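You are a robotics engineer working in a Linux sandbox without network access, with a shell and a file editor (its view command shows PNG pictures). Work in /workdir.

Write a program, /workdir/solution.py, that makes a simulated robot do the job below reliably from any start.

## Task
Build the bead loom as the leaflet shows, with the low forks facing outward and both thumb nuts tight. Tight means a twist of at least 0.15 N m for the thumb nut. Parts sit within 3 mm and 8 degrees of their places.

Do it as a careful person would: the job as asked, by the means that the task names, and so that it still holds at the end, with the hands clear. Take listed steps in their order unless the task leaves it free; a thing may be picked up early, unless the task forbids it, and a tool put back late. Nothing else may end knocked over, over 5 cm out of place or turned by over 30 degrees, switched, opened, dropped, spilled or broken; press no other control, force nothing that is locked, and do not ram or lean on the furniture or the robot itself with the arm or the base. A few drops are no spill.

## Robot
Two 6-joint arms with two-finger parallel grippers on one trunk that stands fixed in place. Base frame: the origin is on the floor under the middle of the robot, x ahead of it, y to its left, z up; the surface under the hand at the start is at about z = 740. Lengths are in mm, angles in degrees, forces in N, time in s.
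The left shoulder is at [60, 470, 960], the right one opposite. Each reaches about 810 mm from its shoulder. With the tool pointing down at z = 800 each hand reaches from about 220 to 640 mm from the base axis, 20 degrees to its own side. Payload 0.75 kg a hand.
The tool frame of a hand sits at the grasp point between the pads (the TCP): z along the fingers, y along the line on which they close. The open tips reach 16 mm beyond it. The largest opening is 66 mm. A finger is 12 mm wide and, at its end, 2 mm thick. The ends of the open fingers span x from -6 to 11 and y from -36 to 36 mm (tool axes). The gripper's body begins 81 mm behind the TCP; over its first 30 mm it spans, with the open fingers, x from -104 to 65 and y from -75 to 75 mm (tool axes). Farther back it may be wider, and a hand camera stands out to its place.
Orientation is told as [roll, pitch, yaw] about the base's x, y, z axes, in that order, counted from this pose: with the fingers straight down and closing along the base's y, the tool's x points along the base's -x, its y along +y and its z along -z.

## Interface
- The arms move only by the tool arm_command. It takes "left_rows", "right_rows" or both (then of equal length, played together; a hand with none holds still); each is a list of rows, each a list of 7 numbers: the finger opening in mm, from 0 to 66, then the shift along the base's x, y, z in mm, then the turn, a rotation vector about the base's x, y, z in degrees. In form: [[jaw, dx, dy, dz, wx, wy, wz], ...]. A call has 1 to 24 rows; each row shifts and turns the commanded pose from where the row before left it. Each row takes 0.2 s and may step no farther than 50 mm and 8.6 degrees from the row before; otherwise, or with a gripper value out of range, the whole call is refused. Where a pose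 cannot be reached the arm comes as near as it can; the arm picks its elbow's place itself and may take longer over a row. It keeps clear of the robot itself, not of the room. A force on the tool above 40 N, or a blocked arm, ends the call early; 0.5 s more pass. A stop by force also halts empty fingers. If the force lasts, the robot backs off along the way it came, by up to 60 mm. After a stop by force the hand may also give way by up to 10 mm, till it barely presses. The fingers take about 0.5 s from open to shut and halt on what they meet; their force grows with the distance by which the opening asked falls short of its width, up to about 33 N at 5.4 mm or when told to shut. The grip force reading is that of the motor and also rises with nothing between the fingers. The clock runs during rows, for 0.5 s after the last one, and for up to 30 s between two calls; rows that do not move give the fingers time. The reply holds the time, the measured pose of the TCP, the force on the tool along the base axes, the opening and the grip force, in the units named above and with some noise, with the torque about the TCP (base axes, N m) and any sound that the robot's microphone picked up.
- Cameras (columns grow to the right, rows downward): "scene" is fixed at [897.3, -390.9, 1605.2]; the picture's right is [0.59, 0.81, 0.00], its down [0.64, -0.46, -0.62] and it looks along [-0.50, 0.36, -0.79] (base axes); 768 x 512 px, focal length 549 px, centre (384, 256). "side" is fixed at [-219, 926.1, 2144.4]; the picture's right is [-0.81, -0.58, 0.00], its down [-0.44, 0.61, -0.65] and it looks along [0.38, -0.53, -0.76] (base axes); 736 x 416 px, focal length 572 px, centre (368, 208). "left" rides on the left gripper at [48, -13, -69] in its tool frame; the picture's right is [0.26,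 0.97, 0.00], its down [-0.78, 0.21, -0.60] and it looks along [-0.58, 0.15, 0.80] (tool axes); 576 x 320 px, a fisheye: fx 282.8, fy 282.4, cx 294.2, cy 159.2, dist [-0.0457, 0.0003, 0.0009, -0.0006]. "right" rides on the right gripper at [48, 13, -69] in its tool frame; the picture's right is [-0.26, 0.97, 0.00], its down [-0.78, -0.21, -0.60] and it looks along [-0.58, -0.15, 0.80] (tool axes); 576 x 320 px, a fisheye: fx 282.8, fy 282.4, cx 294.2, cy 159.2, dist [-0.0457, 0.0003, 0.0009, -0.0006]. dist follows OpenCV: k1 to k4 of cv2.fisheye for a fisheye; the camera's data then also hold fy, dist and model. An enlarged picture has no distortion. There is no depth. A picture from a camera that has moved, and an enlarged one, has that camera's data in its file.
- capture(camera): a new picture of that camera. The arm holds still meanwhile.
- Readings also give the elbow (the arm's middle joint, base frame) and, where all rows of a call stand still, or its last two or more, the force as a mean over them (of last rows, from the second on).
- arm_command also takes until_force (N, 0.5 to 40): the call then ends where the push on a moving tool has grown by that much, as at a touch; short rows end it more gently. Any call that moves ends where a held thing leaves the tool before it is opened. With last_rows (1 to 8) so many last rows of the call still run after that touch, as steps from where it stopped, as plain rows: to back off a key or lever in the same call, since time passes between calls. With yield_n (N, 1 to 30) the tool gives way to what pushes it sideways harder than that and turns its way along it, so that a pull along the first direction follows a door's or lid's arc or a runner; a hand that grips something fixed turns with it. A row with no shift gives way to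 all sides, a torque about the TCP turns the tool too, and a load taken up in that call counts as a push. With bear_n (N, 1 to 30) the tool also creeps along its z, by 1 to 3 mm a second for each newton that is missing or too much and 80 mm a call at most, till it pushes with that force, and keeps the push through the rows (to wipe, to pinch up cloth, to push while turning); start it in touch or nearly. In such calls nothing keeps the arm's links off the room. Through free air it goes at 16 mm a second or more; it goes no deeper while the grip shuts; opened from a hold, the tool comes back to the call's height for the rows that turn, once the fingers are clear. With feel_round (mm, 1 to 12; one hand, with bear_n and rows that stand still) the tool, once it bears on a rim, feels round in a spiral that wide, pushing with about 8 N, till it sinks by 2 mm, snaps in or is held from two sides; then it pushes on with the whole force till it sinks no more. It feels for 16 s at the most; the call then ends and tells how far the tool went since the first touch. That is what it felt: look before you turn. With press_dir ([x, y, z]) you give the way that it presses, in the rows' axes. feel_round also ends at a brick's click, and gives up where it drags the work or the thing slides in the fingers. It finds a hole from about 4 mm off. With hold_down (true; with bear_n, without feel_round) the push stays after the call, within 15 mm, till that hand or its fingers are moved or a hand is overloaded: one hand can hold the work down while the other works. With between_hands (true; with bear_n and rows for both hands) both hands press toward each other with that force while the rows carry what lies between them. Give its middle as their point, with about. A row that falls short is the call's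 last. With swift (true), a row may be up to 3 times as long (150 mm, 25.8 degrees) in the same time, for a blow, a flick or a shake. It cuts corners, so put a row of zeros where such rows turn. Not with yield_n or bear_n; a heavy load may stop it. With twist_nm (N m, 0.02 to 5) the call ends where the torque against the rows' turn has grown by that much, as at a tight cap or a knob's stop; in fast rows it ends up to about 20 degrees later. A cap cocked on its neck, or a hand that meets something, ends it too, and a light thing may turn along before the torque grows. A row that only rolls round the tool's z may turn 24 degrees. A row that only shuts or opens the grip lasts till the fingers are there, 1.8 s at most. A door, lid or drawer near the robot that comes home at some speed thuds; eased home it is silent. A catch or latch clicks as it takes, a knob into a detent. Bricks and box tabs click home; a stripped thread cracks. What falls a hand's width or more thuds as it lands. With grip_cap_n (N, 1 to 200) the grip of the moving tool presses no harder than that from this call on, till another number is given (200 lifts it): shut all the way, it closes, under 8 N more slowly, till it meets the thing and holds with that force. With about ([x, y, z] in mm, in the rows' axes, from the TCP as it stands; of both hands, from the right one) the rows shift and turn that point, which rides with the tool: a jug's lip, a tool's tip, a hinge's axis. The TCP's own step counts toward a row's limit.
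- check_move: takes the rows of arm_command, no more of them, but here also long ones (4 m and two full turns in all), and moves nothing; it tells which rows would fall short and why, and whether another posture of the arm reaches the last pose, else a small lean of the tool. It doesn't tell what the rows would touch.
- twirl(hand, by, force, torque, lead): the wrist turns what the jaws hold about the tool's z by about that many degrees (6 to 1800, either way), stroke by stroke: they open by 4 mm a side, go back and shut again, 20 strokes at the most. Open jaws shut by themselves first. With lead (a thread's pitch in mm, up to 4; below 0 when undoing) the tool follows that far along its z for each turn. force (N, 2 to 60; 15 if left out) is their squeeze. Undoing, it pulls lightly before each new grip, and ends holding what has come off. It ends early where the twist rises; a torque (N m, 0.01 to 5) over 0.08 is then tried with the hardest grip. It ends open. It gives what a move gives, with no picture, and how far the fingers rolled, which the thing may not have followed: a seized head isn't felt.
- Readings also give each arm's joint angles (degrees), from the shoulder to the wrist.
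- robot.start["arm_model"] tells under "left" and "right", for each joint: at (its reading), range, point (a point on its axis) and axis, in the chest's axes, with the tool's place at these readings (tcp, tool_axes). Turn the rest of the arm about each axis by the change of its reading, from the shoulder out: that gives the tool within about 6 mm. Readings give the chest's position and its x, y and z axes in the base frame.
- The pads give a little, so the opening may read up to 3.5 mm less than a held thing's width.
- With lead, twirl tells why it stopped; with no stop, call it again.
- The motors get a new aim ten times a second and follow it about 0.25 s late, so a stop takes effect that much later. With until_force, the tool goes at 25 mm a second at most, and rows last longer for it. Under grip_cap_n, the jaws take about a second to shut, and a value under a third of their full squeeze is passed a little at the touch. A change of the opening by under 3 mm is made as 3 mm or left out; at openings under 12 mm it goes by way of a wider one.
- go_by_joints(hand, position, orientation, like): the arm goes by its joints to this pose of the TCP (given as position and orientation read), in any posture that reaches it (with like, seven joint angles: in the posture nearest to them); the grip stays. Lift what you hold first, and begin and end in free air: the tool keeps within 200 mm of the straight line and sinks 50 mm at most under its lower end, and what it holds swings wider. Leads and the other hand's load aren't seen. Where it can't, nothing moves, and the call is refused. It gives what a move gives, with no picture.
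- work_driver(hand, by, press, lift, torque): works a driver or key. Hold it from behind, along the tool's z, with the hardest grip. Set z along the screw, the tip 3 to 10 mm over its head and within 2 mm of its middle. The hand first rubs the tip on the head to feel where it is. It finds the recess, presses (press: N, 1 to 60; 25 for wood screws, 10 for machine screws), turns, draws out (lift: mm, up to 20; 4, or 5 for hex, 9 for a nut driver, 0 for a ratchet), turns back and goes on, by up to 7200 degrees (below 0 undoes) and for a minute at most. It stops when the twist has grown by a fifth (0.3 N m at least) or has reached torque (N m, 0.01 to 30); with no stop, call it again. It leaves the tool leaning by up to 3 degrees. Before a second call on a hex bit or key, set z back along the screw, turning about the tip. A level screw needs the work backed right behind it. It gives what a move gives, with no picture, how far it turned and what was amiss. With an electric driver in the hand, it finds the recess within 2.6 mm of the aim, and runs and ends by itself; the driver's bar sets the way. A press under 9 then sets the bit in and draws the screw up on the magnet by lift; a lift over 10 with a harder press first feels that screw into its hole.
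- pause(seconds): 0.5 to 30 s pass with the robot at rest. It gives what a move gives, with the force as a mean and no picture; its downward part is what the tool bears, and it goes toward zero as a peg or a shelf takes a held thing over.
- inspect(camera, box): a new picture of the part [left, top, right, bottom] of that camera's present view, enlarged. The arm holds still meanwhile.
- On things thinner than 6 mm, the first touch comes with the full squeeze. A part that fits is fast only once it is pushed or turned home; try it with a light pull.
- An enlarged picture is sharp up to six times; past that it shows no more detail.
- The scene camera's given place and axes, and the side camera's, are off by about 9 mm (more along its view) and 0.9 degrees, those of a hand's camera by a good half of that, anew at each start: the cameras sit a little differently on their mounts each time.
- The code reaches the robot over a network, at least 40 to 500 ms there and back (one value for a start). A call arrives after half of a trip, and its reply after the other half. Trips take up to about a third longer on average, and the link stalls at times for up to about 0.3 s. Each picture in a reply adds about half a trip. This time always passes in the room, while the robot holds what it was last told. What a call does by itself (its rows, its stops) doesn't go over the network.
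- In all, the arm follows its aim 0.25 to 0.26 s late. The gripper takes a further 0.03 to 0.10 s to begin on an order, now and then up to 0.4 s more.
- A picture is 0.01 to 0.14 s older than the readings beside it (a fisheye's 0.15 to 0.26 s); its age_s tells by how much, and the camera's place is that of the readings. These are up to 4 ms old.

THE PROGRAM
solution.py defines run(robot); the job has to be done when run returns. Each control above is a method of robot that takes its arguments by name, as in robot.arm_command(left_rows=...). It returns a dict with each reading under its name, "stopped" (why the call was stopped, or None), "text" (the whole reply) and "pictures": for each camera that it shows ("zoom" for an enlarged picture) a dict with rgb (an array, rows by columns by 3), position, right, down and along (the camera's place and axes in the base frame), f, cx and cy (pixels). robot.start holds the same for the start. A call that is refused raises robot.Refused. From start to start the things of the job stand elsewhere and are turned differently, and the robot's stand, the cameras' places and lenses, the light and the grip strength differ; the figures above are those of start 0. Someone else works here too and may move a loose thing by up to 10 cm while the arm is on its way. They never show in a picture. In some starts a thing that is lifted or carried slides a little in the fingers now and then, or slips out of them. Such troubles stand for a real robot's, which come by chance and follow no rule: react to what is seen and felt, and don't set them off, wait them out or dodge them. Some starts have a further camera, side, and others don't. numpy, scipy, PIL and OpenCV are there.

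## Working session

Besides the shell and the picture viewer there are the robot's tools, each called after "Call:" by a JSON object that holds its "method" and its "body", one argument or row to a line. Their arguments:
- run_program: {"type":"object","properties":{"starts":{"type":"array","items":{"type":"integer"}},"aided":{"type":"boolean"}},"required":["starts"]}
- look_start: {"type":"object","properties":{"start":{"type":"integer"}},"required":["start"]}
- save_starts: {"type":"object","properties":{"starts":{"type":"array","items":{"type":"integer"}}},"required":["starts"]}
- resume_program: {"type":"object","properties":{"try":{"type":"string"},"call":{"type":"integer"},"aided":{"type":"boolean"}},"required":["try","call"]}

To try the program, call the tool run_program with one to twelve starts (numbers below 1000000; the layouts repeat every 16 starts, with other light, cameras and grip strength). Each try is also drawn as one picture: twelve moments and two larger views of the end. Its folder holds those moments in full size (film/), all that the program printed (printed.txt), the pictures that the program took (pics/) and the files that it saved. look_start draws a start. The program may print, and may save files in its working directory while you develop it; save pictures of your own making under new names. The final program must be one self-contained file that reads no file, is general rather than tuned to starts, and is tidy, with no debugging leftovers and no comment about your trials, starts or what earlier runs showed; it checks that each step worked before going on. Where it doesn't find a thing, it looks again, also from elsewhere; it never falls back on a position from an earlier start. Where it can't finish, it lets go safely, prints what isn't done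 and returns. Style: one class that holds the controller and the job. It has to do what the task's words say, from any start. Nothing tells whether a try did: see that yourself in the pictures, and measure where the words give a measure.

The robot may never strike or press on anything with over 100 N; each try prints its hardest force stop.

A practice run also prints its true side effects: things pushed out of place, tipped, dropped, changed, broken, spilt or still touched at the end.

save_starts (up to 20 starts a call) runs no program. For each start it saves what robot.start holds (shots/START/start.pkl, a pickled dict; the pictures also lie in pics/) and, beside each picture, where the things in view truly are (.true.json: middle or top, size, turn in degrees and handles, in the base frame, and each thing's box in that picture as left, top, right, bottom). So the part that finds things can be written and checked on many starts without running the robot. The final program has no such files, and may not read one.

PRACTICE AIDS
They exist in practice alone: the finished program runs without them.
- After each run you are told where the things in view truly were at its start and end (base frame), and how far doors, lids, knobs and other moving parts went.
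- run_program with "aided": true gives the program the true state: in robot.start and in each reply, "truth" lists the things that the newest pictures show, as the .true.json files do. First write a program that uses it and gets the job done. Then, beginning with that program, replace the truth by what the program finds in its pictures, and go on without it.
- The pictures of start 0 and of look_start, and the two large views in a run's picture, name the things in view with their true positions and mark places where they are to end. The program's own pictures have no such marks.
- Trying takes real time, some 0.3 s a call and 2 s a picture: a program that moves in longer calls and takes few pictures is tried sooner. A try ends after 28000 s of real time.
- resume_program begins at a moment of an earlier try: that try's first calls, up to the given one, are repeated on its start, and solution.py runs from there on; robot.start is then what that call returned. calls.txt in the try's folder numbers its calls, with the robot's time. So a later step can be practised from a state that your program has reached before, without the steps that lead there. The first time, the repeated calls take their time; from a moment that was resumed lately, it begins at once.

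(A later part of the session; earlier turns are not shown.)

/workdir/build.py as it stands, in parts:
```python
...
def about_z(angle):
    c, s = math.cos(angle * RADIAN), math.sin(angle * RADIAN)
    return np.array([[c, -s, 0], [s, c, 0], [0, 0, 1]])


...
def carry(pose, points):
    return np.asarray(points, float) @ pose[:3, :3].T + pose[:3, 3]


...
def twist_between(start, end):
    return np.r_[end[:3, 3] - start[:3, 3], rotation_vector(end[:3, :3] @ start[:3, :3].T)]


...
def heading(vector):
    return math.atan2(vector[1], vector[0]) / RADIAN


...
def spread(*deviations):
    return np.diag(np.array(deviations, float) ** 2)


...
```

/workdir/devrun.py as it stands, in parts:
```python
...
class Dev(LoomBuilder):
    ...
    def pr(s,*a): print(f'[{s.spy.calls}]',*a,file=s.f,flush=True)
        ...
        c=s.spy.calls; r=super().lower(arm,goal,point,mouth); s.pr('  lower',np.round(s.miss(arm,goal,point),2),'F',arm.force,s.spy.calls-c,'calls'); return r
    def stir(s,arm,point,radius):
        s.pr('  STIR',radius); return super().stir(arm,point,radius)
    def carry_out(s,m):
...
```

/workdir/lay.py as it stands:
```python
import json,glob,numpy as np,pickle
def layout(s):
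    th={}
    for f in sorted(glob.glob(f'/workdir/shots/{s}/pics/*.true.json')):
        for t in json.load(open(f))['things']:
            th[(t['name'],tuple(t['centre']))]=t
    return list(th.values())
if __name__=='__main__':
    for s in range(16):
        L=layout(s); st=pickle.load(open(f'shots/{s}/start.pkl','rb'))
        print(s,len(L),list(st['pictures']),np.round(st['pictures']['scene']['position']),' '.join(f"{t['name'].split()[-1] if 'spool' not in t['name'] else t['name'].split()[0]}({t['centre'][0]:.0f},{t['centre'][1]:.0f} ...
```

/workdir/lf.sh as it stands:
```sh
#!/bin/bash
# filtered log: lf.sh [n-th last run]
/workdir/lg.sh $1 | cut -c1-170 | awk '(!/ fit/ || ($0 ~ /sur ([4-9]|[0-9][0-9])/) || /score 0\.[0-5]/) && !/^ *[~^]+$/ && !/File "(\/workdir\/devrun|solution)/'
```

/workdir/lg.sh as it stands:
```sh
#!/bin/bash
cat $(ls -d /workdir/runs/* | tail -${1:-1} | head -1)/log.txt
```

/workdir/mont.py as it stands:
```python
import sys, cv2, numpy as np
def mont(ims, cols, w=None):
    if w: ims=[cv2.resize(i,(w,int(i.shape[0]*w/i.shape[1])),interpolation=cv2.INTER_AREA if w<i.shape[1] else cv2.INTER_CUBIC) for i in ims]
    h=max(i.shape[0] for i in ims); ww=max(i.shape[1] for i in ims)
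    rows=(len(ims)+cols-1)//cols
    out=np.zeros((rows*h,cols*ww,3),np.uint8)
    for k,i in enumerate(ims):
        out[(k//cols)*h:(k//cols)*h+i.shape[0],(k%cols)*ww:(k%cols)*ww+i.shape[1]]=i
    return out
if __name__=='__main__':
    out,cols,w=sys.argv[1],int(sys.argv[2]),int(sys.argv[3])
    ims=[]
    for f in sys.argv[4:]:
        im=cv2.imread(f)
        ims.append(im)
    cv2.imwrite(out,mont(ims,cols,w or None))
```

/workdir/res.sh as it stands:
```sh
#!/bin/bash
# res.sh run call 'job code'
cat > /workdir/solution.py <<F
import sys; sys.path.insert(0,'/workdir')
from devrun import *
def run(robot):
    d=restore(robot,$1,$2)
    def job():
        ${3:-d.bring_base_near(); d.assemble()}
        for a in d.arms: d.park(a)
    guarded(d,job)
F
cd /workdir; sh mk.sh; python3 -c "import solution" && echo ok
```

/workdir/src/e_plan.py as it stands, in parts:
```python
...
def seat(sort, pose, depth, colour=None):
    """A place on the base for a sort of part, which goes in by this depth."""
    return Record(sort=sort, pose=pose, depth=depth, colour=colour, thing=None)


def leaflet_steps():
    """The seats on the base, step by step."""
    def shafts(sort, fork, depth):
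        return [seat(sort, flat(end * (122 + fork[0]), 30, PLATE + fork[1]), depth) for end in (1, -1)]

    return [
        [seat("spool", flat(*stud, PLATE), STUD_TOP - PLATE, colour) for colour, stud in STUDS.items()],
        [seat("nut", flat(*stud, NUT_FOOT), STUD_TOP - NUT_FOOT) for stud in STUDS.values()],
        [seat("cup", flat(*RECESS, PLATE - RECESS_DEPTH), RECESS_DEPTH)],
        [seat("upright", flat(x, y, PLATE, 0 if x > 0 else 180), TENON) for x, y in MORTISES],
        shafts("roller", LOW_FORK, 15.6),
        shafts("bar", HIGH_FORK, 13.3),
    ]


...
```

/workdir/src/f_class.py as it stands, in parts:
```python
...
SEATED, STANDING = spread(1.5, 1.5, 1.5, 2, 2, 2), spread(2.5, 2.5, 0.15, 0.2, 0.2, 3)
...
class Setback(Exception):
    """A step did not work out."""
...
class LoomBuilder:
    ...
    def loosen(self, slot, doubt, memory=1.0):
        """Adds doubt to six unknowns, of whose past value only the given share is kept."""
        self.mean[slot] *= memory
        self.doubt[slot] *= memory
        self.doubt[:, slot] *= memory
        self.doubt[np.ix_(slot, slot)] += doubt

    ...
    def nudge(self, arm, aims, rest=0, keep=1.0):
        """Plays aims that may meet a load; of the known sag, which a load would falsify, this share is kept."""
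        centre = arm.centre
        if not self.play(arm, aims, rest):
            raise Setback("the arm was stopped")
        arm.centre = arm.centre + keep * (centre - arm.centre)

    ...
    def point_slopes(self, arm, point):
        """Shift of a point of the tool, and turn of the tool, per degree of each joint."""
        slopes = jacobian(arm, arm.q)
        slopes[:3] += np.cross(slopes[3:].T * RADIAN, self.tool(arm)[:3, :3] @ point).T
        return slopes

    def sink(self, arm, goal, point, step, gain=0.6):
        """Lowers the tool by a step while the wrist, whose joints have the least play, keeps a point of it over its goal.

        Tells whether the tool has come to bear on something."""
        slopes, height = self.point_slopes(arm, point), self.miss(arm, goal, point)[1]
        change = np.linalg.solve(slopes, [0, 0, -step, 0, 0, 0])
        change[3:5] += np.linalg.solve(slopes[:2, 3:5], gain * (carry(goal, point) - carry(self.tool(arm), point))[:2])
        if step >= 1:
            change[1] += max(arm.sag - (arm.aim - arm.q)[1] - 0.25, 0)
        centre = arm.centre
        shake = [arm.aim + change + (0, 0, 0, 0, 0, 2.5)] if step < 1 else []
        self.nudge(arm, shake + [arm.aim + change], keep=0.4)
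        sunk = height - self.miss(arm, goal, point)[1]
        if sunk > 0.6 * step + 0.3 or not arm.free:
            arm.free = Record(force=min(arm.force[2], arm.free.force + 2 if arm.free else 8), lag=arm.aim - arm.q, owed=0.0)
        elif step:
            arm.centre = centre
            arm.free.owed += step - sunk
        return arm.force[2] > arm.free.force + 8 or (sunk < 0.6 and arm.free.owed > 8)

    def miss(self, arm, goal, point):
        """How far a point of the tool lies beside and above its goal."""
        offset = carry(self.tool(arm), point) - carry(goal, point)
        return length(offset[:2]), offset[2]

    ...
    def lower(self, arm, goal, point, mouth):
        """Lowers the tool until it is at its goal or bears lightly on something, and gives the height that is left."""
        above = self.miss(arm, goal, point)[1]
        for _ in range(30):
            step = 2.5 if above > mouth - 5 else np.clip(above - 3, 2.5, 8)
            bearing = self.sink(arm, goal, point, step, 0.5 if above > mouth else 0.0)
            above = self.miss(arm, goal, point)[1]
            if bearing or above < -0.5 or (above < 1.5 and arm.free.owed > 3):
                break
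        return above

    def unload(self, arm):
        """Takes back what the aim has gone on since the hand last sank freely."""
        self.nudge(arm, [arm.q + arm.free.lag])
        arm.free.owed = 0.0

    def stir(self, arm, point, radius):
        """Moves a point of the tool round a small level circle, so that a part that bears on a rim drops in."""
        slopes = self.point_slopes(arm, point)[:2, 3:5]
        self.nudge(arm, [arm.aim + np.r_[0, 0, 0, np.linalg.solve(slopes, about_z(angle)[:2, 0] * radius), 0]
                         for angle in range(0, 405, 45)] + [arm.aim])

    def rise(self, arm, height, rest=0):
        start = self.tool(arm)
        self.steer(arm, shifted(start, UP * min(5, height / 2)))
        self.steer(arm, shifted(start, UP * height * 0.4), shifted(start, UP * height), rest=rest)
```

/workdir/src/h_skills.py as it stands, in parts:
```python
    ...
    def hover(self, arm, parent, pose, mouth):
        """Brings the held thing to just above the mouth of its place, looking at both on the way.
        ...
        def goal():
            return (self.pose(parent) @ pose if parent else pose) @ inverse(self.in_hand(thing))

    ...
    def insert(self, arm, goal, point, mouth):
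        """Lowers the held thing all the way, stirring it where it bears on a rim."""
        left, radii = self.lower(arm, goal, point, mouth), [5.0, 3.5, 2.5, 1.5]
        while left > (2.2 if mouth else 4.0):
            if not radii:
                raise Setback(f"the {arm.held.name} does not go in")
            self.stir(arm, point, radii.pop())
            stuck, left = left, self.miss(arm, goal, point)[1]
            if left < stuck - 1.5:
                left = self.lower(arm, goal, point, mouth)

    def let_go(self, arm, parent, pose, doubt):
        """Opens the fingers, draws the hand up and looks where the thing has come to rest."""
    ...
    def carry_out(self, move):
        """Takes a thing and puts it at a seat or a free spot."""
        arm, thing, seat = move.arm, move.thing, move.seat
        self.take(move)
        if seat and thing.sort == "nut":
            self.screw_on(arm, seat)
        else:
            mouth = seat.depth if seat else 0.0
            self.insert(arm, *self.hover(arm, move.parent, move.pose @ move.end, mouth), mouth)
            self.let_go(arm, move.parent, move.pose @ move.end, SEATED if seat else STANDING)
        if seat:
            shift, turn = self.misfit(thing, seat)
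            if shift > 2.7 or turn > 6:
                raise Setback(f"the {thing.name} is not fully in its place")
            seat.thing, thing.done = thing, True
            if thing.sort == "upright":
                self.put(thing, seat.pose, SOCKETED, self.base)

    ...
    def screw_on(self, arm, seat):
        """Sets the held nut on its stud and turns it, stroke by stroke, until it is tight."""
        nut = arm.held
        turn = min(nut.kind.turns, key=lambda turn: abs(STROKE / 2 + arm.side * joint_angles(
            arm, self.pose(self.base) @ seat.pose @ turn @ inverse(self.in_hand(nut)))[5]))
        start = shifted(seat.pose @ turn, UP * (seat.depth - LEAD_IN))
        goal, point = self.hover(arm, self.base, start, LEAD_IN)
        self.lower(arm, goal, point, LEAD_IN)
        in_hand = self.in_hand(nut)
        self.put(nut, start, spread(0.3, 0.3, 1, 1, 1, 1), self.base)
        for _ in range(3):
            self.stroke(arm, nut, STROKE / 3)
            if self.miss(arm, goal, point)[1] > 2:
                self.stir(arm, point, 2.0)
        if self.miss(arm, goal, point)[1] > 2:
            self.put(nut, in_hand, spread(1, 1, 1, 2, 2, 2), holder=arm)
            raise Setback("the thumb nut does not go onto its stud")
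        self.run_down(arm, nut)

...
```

View /workdir/v/a.jpg

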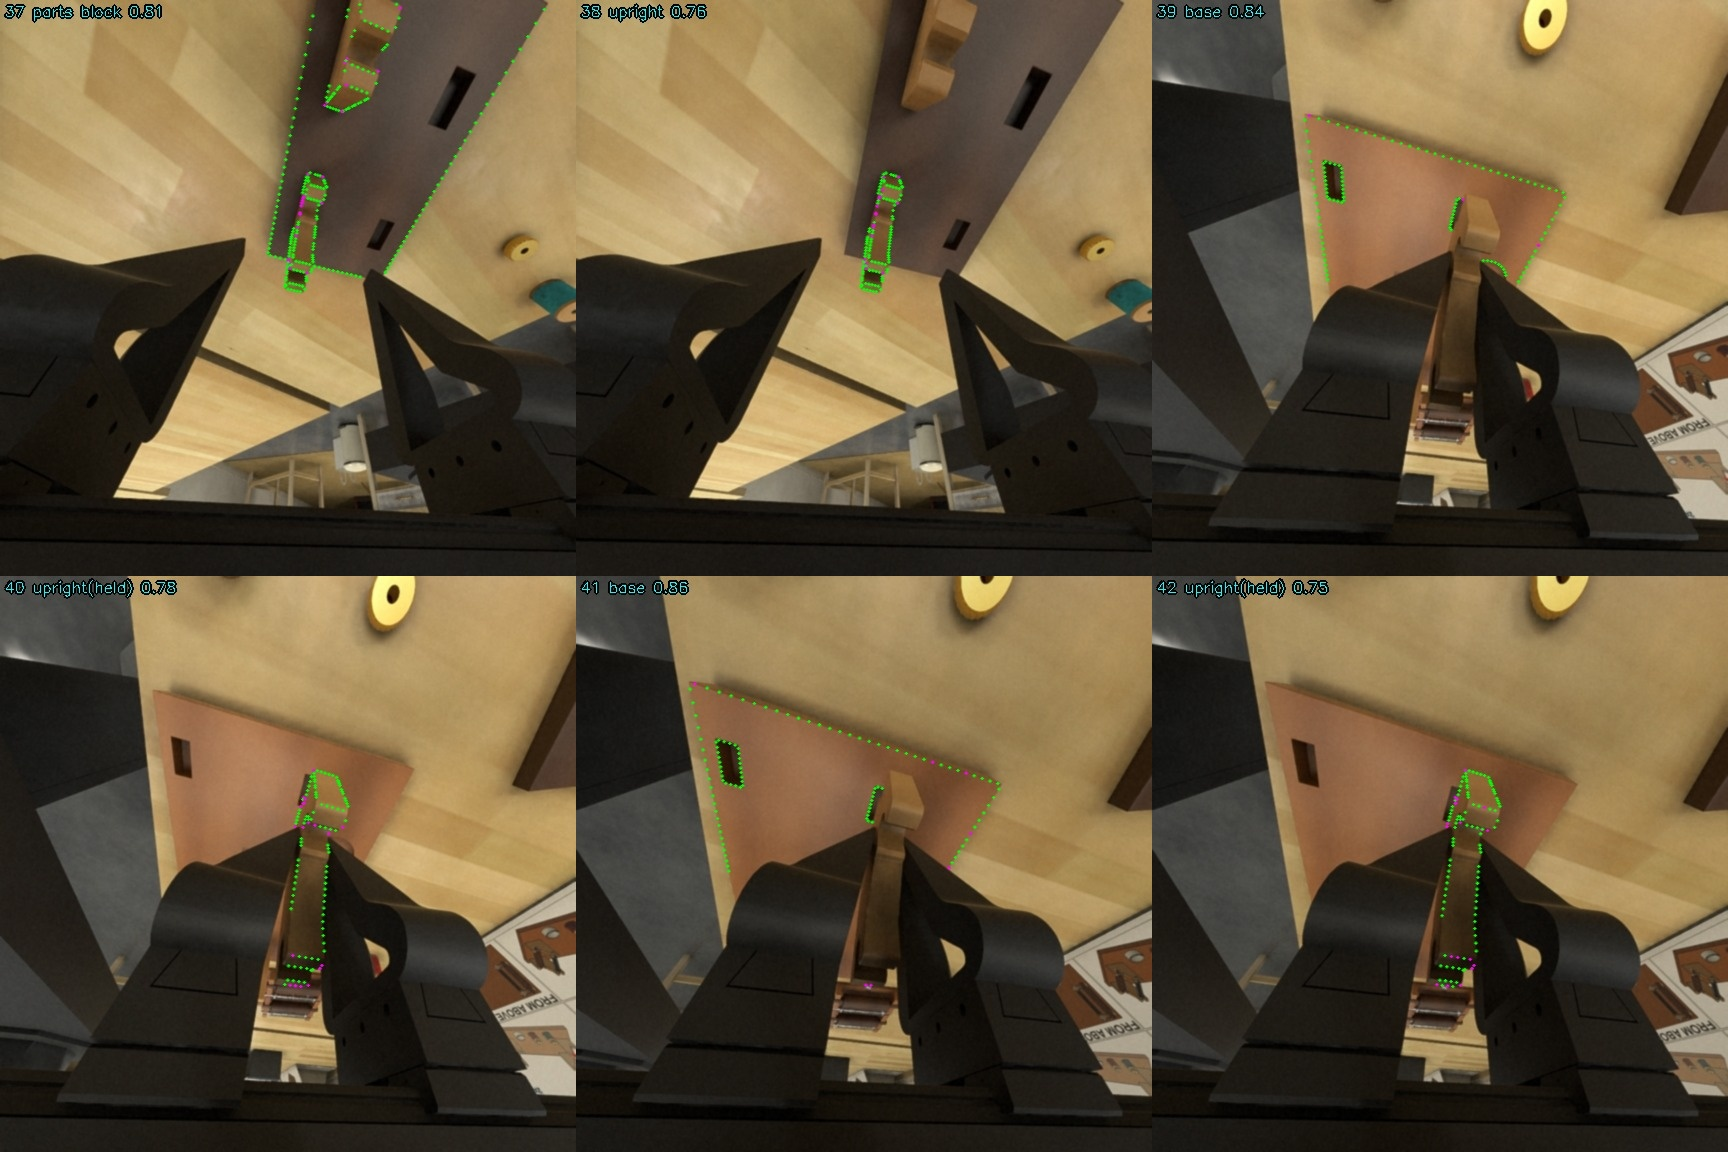

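```bash
cd /workdir && python3 - <<'E'
import re
def sub(f,a,b):
    s=open(f).read(); assert s.count(a)==1,(f,a,s.count(a)); open(f,'w').write(s.replace(a,b))
F='src/f_class.py'; H='src/h_skills.py'
sub(F,'''        change[3:5] += np.linalg.solve(slopes[:2, 3:5], gain * (carry(goal, point) - carry(self.tool(arm), point))[:2])
''','''        change += gain * self.wrist_change(arm, point, self.astray(arm, goal, point))
''')
sub(F,'''    def sink(self, arm, goal, point, step, gain=0.6):
        """Lowers the tool by a step while the wrist, whose joints have the least play, keeps a point of it over its goal.
''','''    def wrist_change(self, arm, point, move):
        """The turns of the wrist's joints, which have the least play, that move a point of the tool by x, y and yaw."""
        return np.r_[0, 0, 0, np.linalg.solve(self.point_slopes(arm, point)[[0, 1, 5], 3:], move)]

    def astray(self, arm, goal, point):
        """The x, y and yaw that would bring a point of the tool right over its goal."""
        tool = self.tool(arm)
        return np.r_[(carry(goal, point) - carry(tool, point))[:2], twist_between(tool, goal)[5]]

    def sink(self, arm, goal, point, step, gain=0.6):
        """Lowers the tool by a step while the wrist keeps a point of it over its goal.
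''')
sub(F,'''0.5 if above > mouth else 0.0)''','''0.5 if above > mouth - 1.5 else 0.0)''')
sub(F,'''    def stir(self, arm, point, radius):
        """Moves a point of the tool round a small level circle, so that a part that bears on a rim drops in."""
        slopes = self.point_slopes(arm, point)[:2, 3:5]
        self.nudge(arm, [arm.aim + np.r_[0, 0, 0, np.linalg.solve(slopes, about_z(angle)[:2, 0] * radius), 0]
                         for angle in range(0, 405, 45)] + [arm.aim])
''','''    def stir(self, arm, goal, point, radius):
        """Leads a point of the tool round a small level circle about its goal, so that a part that bears on a rim drops in."""
        astray = self.astray(arm, goal, point)
        circle = [about_z(heading(astray) + angle)[:, 0] * radius for angle in range(0, 405, 45)] + [np.zeros(3)]
        self.nudge(arm, [arm.aim + self.wrist_change(arm, point, astray + offset) for offset in circle])
''')
sub(H,'''        """Lowers the held thing all the way, stirring it where it bears on a rim."""
        left, radii = self.lower(arm, goal, point, mouth), [5.0, 3.5, 2.5, 1.5]
        while left > (2.2 if mouth else 4.0):
            if not radii:
                raise Setback(f"the {arm.held.name} does not go in")
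            self.stir(arm, point, radii.pop())
            stuck, left = left, self.miss(arm, goal, point)[1]
            if left < stuck - 1.5:
                left = self.lower(arm, goal, point, mouth)
''','''        """Lowers the held thing, stirring it where it bears on a rim; tells whether it went all the way."""
        left, radii = self.lower(arm, goal, point, mouth), [8.0, 6.0, 4.0, 2.0]
        while left > (2.2 if mouth else 4.0):
            if not radii:
                return False
            self.stir(arm, goal, point, radii.pop())
            stuck, left = left, self.miss(arm, goal, point)[1]
            if left < stuck - 1.2:
                left = self.lower(arm, goal, point, mouth)
        return True

    def place(self, arm, move):
        """Sets the held thing down as planned; where it stays on a rim, lifts it and aims anew."""
        mouth, pose = move.seat.depth if move.seat else 0.0, move.pose @ move.end
        for _ in range(4):
            if self.insert(arm, *self.hover(arm, move.parent, pose, mouth), mouth):
                return self.let_go(arm, move.parent, pose, SEATED if move.seat else STANDING)
            self.unload(arm)
            self.rise(arm, 35)
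            self.loosen(self.base.slot, spread(1, 1, 0.01, 0.01, 0.01, 0.4))
        raise Setback(f"the {arm.held.name} does not go in")
''')
sub(H,'''            mouth = seat.depth if seat else 0.0
            self.insert(arm, *self.hover(arm, move.parent, move.pose @ move.end, mouth), mouth)
            self.let_go(arm, move.parent, move.pose @ move.end, SEATED if seat else STANDING)
''','''            self.place(arm, move)
''')
sub(H,'self.stir(arm, point, 2.0)','self.stir(arm, goal, point, 2.0)')
sub('src/e_plan.py','LOW_FORK, 15.6','LOW_FORK, 21.0')
sub('src/e_plan.py','HIGH_FORK, 13.3','HIGH_FORK, 16.5')
sub('devrun.py','''    def stir(s,arm,point,radius):
        s.pr('  STIR',radius); return super().stir(arm,point,radius)''','''    def stir(s,arm,goal,point,radius):
        super().stir(arm,goal,point,radius); s.pr('  STIR',radius,np.round(s.miss(arm,goal,point),2))''')
E
./res.sh 37 138 'for se in d.steps[4]: se.depth=21.0
        for se in d.steps[5]: se.depth=16.5
        d.assemble()'
```

```text
ok
```

Call:
{"method": "resume_program", "body": {
  "try": "037_start3",
  "call": 138
}}

```text
start 3: the program ran to its end; ended at 435 s after 153 calls; force stops 0; side effects: none; picture: runs/038_start3/film.png
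truly, at the start (base frame, mm): loom base middle [378.0, -14.0, 773.0], turned 94.0 degrees; loom upright middle [585.0, 336.0, 790.0], turned -64.0 degrees; loom upright middle [521.0, 304.0, 790.0], turned -64.0 degrees; loom upright middle [628.0, 250.0, 790.0], turned -64.0 degrees; loom upright middle [563.0, 218.0, 790.0], turned -64.0 degrees; warp roller middle [495.0, -248.0, 761.0], turned -82.0 degrees; spring bar middle [502.0, -298.0, 759.0], turned -82.0 degrees; warp roller middle [509.0, -347.0, 761.0], turned -82.0 degrees; spring bar middle [516.0, -397.0, 759.0], turned -82.0 degrees; teal thread spool middle [302.0, 219.0, 758.0], turned 23.0 degrees; red thread spool middle [591.0, -141.0, 758.0], turned -12.0 degrees; bead cup middle [325.0, -372.0, 754.0], turned -147.0 degrees; thumb nut middle [396.0, 224.0, 746.0], turned -76.0 degrees; thumb nut middle [383.0, -302.0, 746.0], turned 106.0 degrees; bar cradle middle [506.0, -323.0, 751.0], turned -82.0 degrees; parts block middle [572.0, 280.0, 749.0], turned -64.0 degrees
truly, at the end (base frame, mm): loom base middle [378.0, -14.0, 773.0], turned 94.0 degrees; loom upright middle [388.0, 113.0, 792.0], turned 94.0 degrees; loom upright middle [408.0, -138.0, 792.0], turned -85.0 degrees; loom upright middle [288.0, 105.0, 792.0], turned 94.0 degrees; loom upright middle [308.0, -146.0, 792.0], turned -85.0 degrees; warp roller middle [359.0, -154.0, 791.0], turned -86.0 degrees; spring bar middle [502.0, -298.0, 759.0], turned -82.0 degrees; warp roller middle [338.0, 122.0, 791.0], turned -85.0 degrees; spring bar middle [516.0, -397.0, 759.0], turned -82.0 degrees; teal thread spool middle [302.0, 219.0, 758.0], turned 23.0 degrees; red thread spool middle [591.0, -141.0, 758.0],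 turned -12.0 degrees; bead cup middle [325.0, -372.0, 754.0], turned -147.0 degrees; thumb nut middle [396.0, 224.0, 746.0], turned -76.0 degrees; thumb nut middle [383.0, -302.0, 746.0], turned 106.0 degrees; bar cradle middle [506.0, -323.0, 751.0], turned -82.0 degrees; parts block middle [572.0, 280.0, 749.0], turned -64.0 degrees
```

```bash
cd /workdir; ./lf.sh | head -70
```

```text
[138] MOVE upright [583. 340. 758.] left lean 0 w 12 cost 0.2 to seat [122. -20.  20.]
[147]   settle 0 [1.02 0.25] rot [ 0.6 -0.   0.4] 4 calls
[162]   settle 16.0 [ 0.65 15.21] rot [0.4 0.2 0.1] 5 calls
[170]   lower [0.57 1.04] F [-3.4  5.8 13.2] 8 calls
[176]   misfit upright [0.9 0.3]
[176] MOVE upright [626. 254. 758.] left lean 18 w 12 cost 1.2 to seat [122.  80.  20.]
[185]   settle 0 [0.62 0.76] rot [-0.  -0.3 -0.2] 4 calls
[199]   settle 16.0 [ 0.31 14.73] rot [ 0.2 -0.1  0. ] 4 calls
[207]   lower [1.15 0.06] F [-0.7  3.1  8.7] 8 calls
[213]   misfit upright [0.9 0.6]
[213] MOVE warp roller [ 509. -347.  761.] right lean -10 w 22 cost 0.9 to seat [139.  30.  51.]
[225]   settle 0 [ 0.91 -2.01] rot [ 0.6 -0.3  0.1] 7 calls
[238]   settle 23.0 [ 0.57 22.7 ] rot [0.4 1.1 0.1] 4 calls
[247]   lower [1.01 0.14] F [-2.5 -5.6  5.9] 9 calls
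[253]   misfit warp roller [1.1 0.5]
[253] MOVE warp roller [ 495. -248.  761.] right lean 0 w 22 cost 0.0 to seat [-139.   30.   51.]
[262]   settle 0 [ 1.07 -1.29] rot [ 0.1 -0.3 -0.2] 5 calls
[276]   settle 23.0 [ 0.64 22.11] rot [-0.3 -0.4 -0.5] 5 calls
[285]   lower [ 0.78 -0.41] F [ 0.5  0.2 14.5] 9 calls
[291]   misfit warp roller [5.4 1. ]
[291] Traceback (most recent call last):
    try: f()
    d.assemble()
  File "/workdir/build.py", line 1645, in assemble
    self.carry_out(self.next_move(self.candidates(seat), seat))
    checkpoint(s); s.pr('MOVE',m.thing.name,s.pose(m.thing)[:3,3].round(),m.arm.name,'lean',m.grip.lean,'w',m.grip.width,'cost',round(m.cost,1),'to','seat' if m.seat else
                                                                                                                                                                          
  File "/workdir/build.py", line 1434, in carry_out
    raise Setback(f"the {thing.name} is not fully in its place")
dev.Setback: the warp roller is not fully in its place

[291] left zeros [ 0.13  0.11  0.31 -0.28  1.46 -2.51] mount [ 6.54  0.63  1.38 -0.25 -0.05 -0.01] eye [ 11.54  -3.34 -12.79   0.1   -0.31  -0.3 ]
[291] right zeros [-0.27 -0.19  0.27  1.18 -0.92 -3.14] mount [-1.93 -1.05 -0.2   0.15 -0.08 -0.02] eye [-0.1   1.48  0.24 -0.15 -0.2  -0.19]
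[291] base [377.8 -14.  740. ] [-0.  -0.  94.5]
[291] parts block [571.9 280.2 740. ] [  0.    0.  -63.7]
[291] bar cradle [ 505.9 -321.9  740. ] [ -0.   -0.  -81.8]
[291] teal spool [302. 219. 740.] [ 0.  0. 23.]
[291] red spool [ 591. -141.  740.] [  0.   0. -12.]
[291] thumb nut [396. 224. 740.] [  0.   0. -76.]
[291] thumb nut [ 383. -302.  740.] [  0.   0. 106.]
[291] bead cup [ 325. -372.  740.] [   0.    0. -147.]
[291] upright [288.6 101.4 760. ] [-0.  -0.  94.5]
[291] upright [ 307.6 -141.9  760. ] [  0.   -0.  -85.5]
[291] upright [388.3 109.2 760. ] [-0.  -0.  94.5]
[291] upright [ 407.3 -134.1  760. ] [  0.   -0.  -85.5]
[291] warp roller [ 361.8 -154.5  786.2] [  0.7  -0.7 -85.2]
[291] warp roller [338.2 121.5 790.8] [ 19.7  22.1 -83.9]
[291] spring bar [ 502.3 -297.1  759. ] [ -0.   -0.  -81.8]
[291] spring bar [ 516.5 -396.1  759. ] [ -0.   -0.  -81.8]
```

```bash
cd /workdir && ./lg.sh | grep -E "fit[0-9]" | tail -18 | cut -c1-120; python3 mont.py v/a.jpg 3 576 $(ls runs/038_start3/fits/*.jpg | tail -9 | sed -n '1p;3p;5p;7p;8p;9p')
```

```text
[213]   fit51 pic8 base score 0.64 n 469 sur 1.7 [ 0.1  0.2 -0.1  0.1 -0.2  0. ]
[213]   fit52 pic8 upright score 0.71 n 107 sur 0.7 [ 0.1  0.9  0.2  0.5 -0.4  0.4]
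[217]   fit53 pic9 bar cradle score 0.71 n 693 sur 1.4 [ 0.3 -0.9 -0.5 -0.3  0.1  0.3]
[217]   fit54 pic9 warp roller score 0.63 n 144 sur 2.2 [ 0.1  0.3 -1.2  0.   0.1  0.1]
[231]   fit55 pic10 base score 0.66 n 155 sur 1.7 [ 1.  -0.6  0.3 -0.   0.1  0. ]
[231]   fit56 pic10 warp roller(held) score 0.65 n 148 sur 1.3 [ 0.4 -0.7  1.5  0.  -0.5 -0.1]
[233]   fit57 pic11 base score 0.70 n 180 sur 0.4 [-0.  -0.1  0.  -0.  -0.   0. ]
[233]   fit58 pic11 warp roller(held) score 0.68 n 150 sur 0.1 [-0.  -0.1  0.1  0.  -0.1 -0. ]
[253]   fit59 pic12 base score 0.73 n 265 sur 2.5 [0.5 0.3 0.1 0.1 0.2 0.1]
[253]   fit60 pic12 warp roller score 0.73 n 137 sur 0.8 [ 1.1 -0.4  0.1 -0.   0.5  0. ]
[256]   fit61 pic13 bar cradle score 0.74 n 494 sur 1.0 [ 0.2  0.3  0.3 -0.1  0.   0.1]
[256]   fit62 pic13 warp roller score 0.68 n 140 sur 0.9 [-0.4 -0.1 -0.4 -0.  -0.1 -0.3]
[268]   fit63 pic14 base score 0.70 n 114 sur 1.4 [-0.1 -0.1  0.2  0.1  0.2  0.1]
[268]   fit64 pic14 warp roller(held) score 0.77 n 152 sur 0.9 [ 1.2 -0.   0.1 -0.2 -0.8  0.4]
[270]   fit65 pic15 base score 0.72 n 99 sur 1.9 [ 0.3  0.2 -0.2  0.2  0.1  0.1]
[270]   fit66 pic15 warp roller(held) score 0.79 n 152 sur 0.1 [ 0.  -0.  -0.  -0.2  0.  -0. ]
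[291]   fit67 pic16 base score 0.74 n 270 sur 1.4 [-0.1  0.1  0.2 -0.1  0.1 -0. ]
[291]   fit68 pic16 warp roller score 0.74 n 132 sur 3.7 [ 3.1  0.  -4.6  0.1 -0.9  0.4]
```

View /workdir/v/a.jpg

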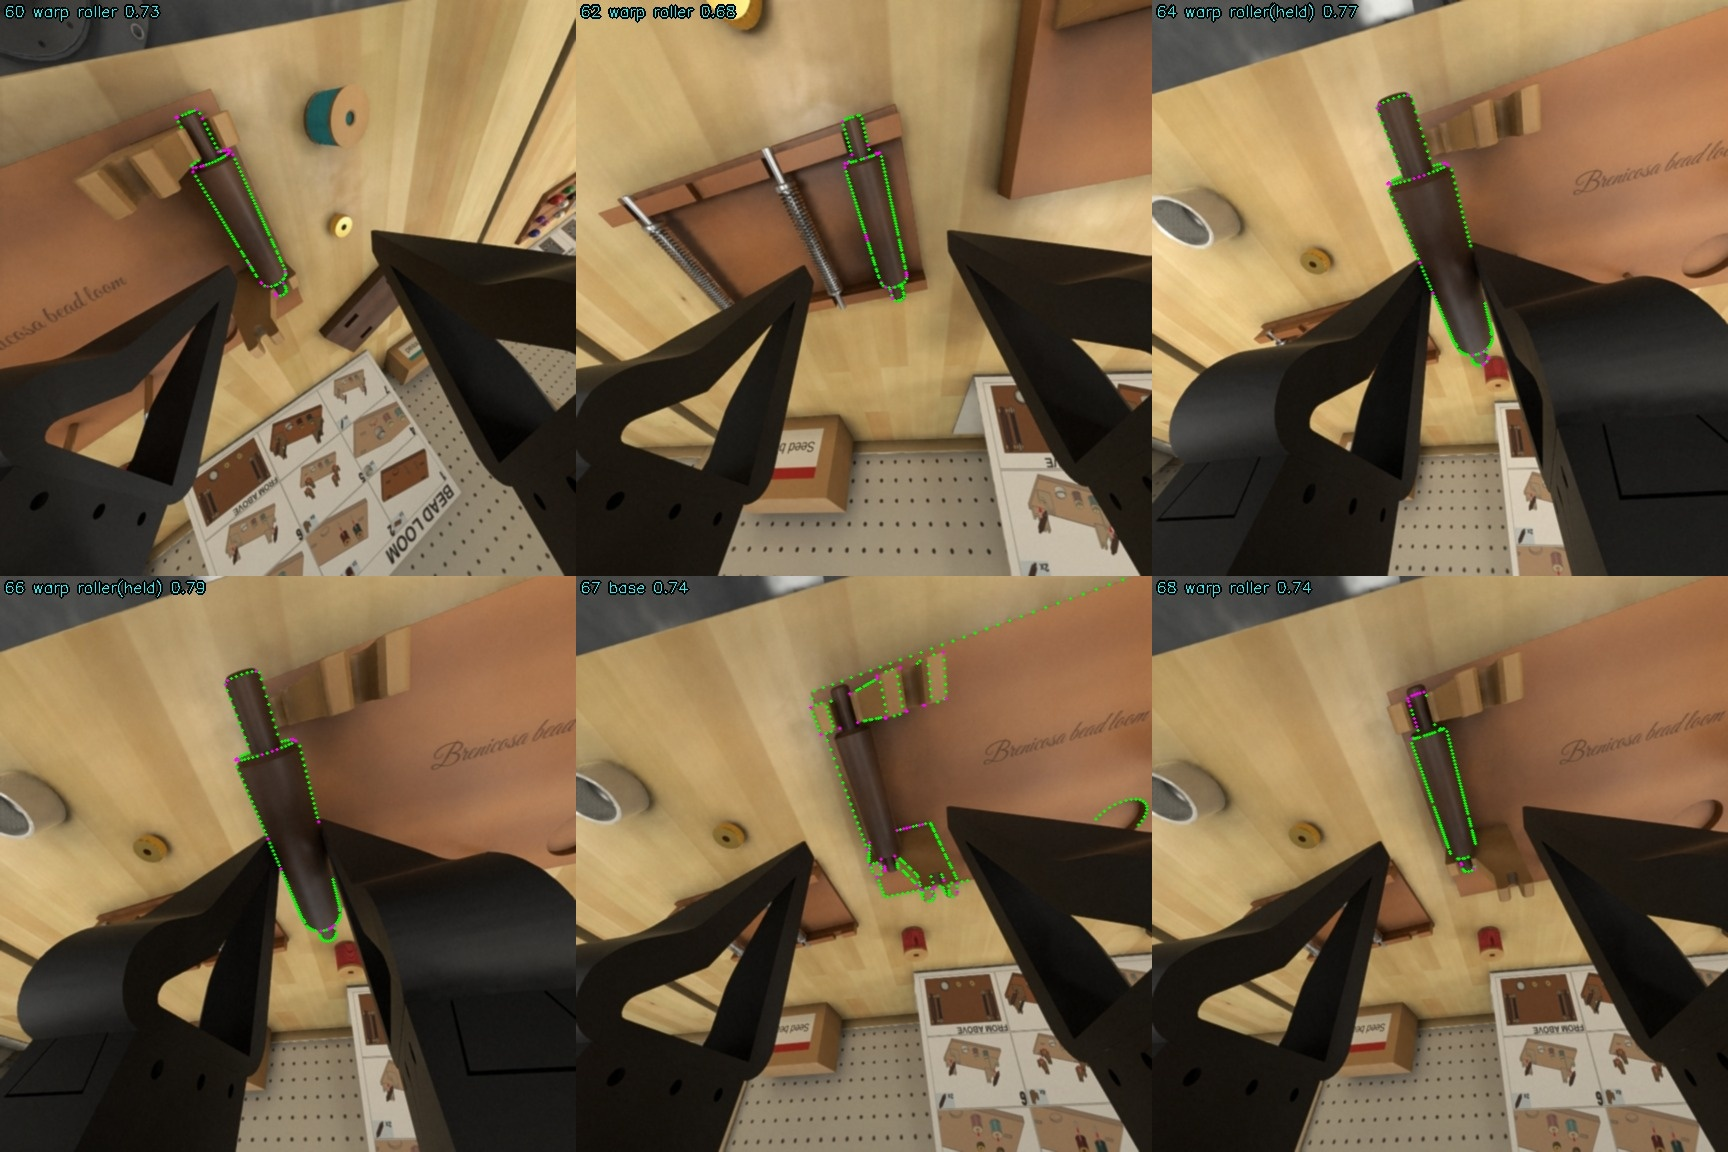

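```bash
cd /workdir
python3 - <<'E'
from dev import *
from lay import layout
T=pickle.load(open('runs/036_start9/thick.pkl','rb'))
def show(x,d=0):
    if isinstance(x,dict) and 'rgb' in x: print('  pic',x['rgb'].shape,x['f'],x['cx'],x['cy'],x['along'],[k for k in x if k not in('rgb',)])
    elif isinstance(x,dict):
        for k,v in x.items(): show(v)
    elif isinstance(x,(list,tuple)):
        for v in x: show(v)
show(T)
print(sorted({t['name'] for s in range(16) for t in layout(s)}))
ims=[]
for s in range(16):
    st=pickle.load(open(f'shots/{s}/start.pkl','rb')); print(s,list(st['pictures']),st['pictures']['scene']['rgb'].shape,np.round(st['pictures']['scene']['position']),round(st['pictures']['scene']['f']),end=' | ')
    L=layout(s); c=np.array([t['centre'] for t in L]); print(c.min(0)[:2],c.max(0)[:2])
    ims.append(st['pictures']['scene']['rgb'][...,::-1].copy())
cv2.imwrite('v/a.jpg',mont(ims,4,480))
E
```

```text
  pic (512, 768, 3) 2085.4 428.7 145.0 [-0.67  0.03 -0.74] ['position', 'right', 'down', 'along', 'f', 'cx', 'cy', 'age_s']
  pic (416, 736, 3) 1503.9 359.8 157.7 [ 0.48 -0.44 -0.76] ['position', 'right', 'down', 'along', 'f', 'cx', 'cy', 'age_s']
  pic (576, 576, 3) 207.8 304.2 286.2 [ 0.02  0.59 -0.81] ['position', 'right', 'down', 'along', 'f', 'cx', 'cy', 'age_s', 'pose']
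['bar cradle', 'bead cup', 'loom base', 'loom upright', 'parts block', 'red thread spool', 'spring bar', 'teal thread spool', 'thumb nut', 'warp roller']
0 ['scene', 'right', 'left', 'side'] (512, 768, 3) [ 897. -391. 1605.] 549 | [ 310. -462.] [566. 392.]
1 ['scene', 'right', 'left', 'side'] (512, 768, 3) [-196. 1211. 1943.] 703 | [ 276. -426.] [521. 431.]
2 ['scene', 'right', 'left', 'side'] (512, 768, 3) [   59. -1088.  1628.] 703 | [ 420. -500.] [667. 293.]
3 ['scene', 'right', 'left', 'side'] (512, 768, 3) [-109. -608. 1909.] 703 | [ 302. -397.] [628. 336.]
4 ['scene', 'right', 'left', 'side'] (512, 768, 3) [ 357.  499. 1645.] 497 | [ 403. -487.] [666. 374.]
5 ['scene', 'right', 'left', 'side'] (512, 768, 3) [1071.  193. 1493.] 632 | [ 295. -446.] [647. 318.]
6 ['scene', 'right', 'left', 'side'] (512, 768, 3) [  19. -701. 1956.] 674 | [ 315. -462.] [647. 320.]
7 ['scene', 'right', 'left', 'side'] (512, 768, 3) [ 354. -836. 1416.] 506 | [ 346. -515.] [674. 333.]
8 ['scene', 'right', 'left', 'side'] (512, 768, 3) [ 330. -828. 1797.] 670 | [ 383. -377.] [679. 413.]
9 ['scene', 'right', 'left', 'side'] (512, 768, 3) [ 996.  -32. 1564.] 676 | [ 266. -465.] [556. 378.]
10 ['scene', 'right', 'left', 'side'] (512, 768, 3) [-329. 1031. 2036.] 703 | [ 303. -331.] [652. 432.]
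11 ['scene', 'right', 'left', 'side'] (512, 768, 3) [ -11. -541. 2067.] 703 | [ 310. -419.] [592. 336.]
12 ['scene', 'right', 'left', 'side'] (512, 768, 3) [ 112. -650. 1468.] 536 | [ 326. -367.] [619. 390.]
13 ['scene', 'right', 'left', 'side'] (512, 768, 3) [  79. -909. 1756.] 703 | [ 310. -351.] [697. 398.]
14 ['scene', 'right', 'left', 'side'] (512, 768, 3) [ 840. -544. 1531.] 497 | [ 373. -397.] [692. 387.]
15 ['scene', 'right', 'left', 'side'] (512, 768, 3) [ 729. -619. 1383.] 522 | [ 273. -333.] [599. 501.]
```

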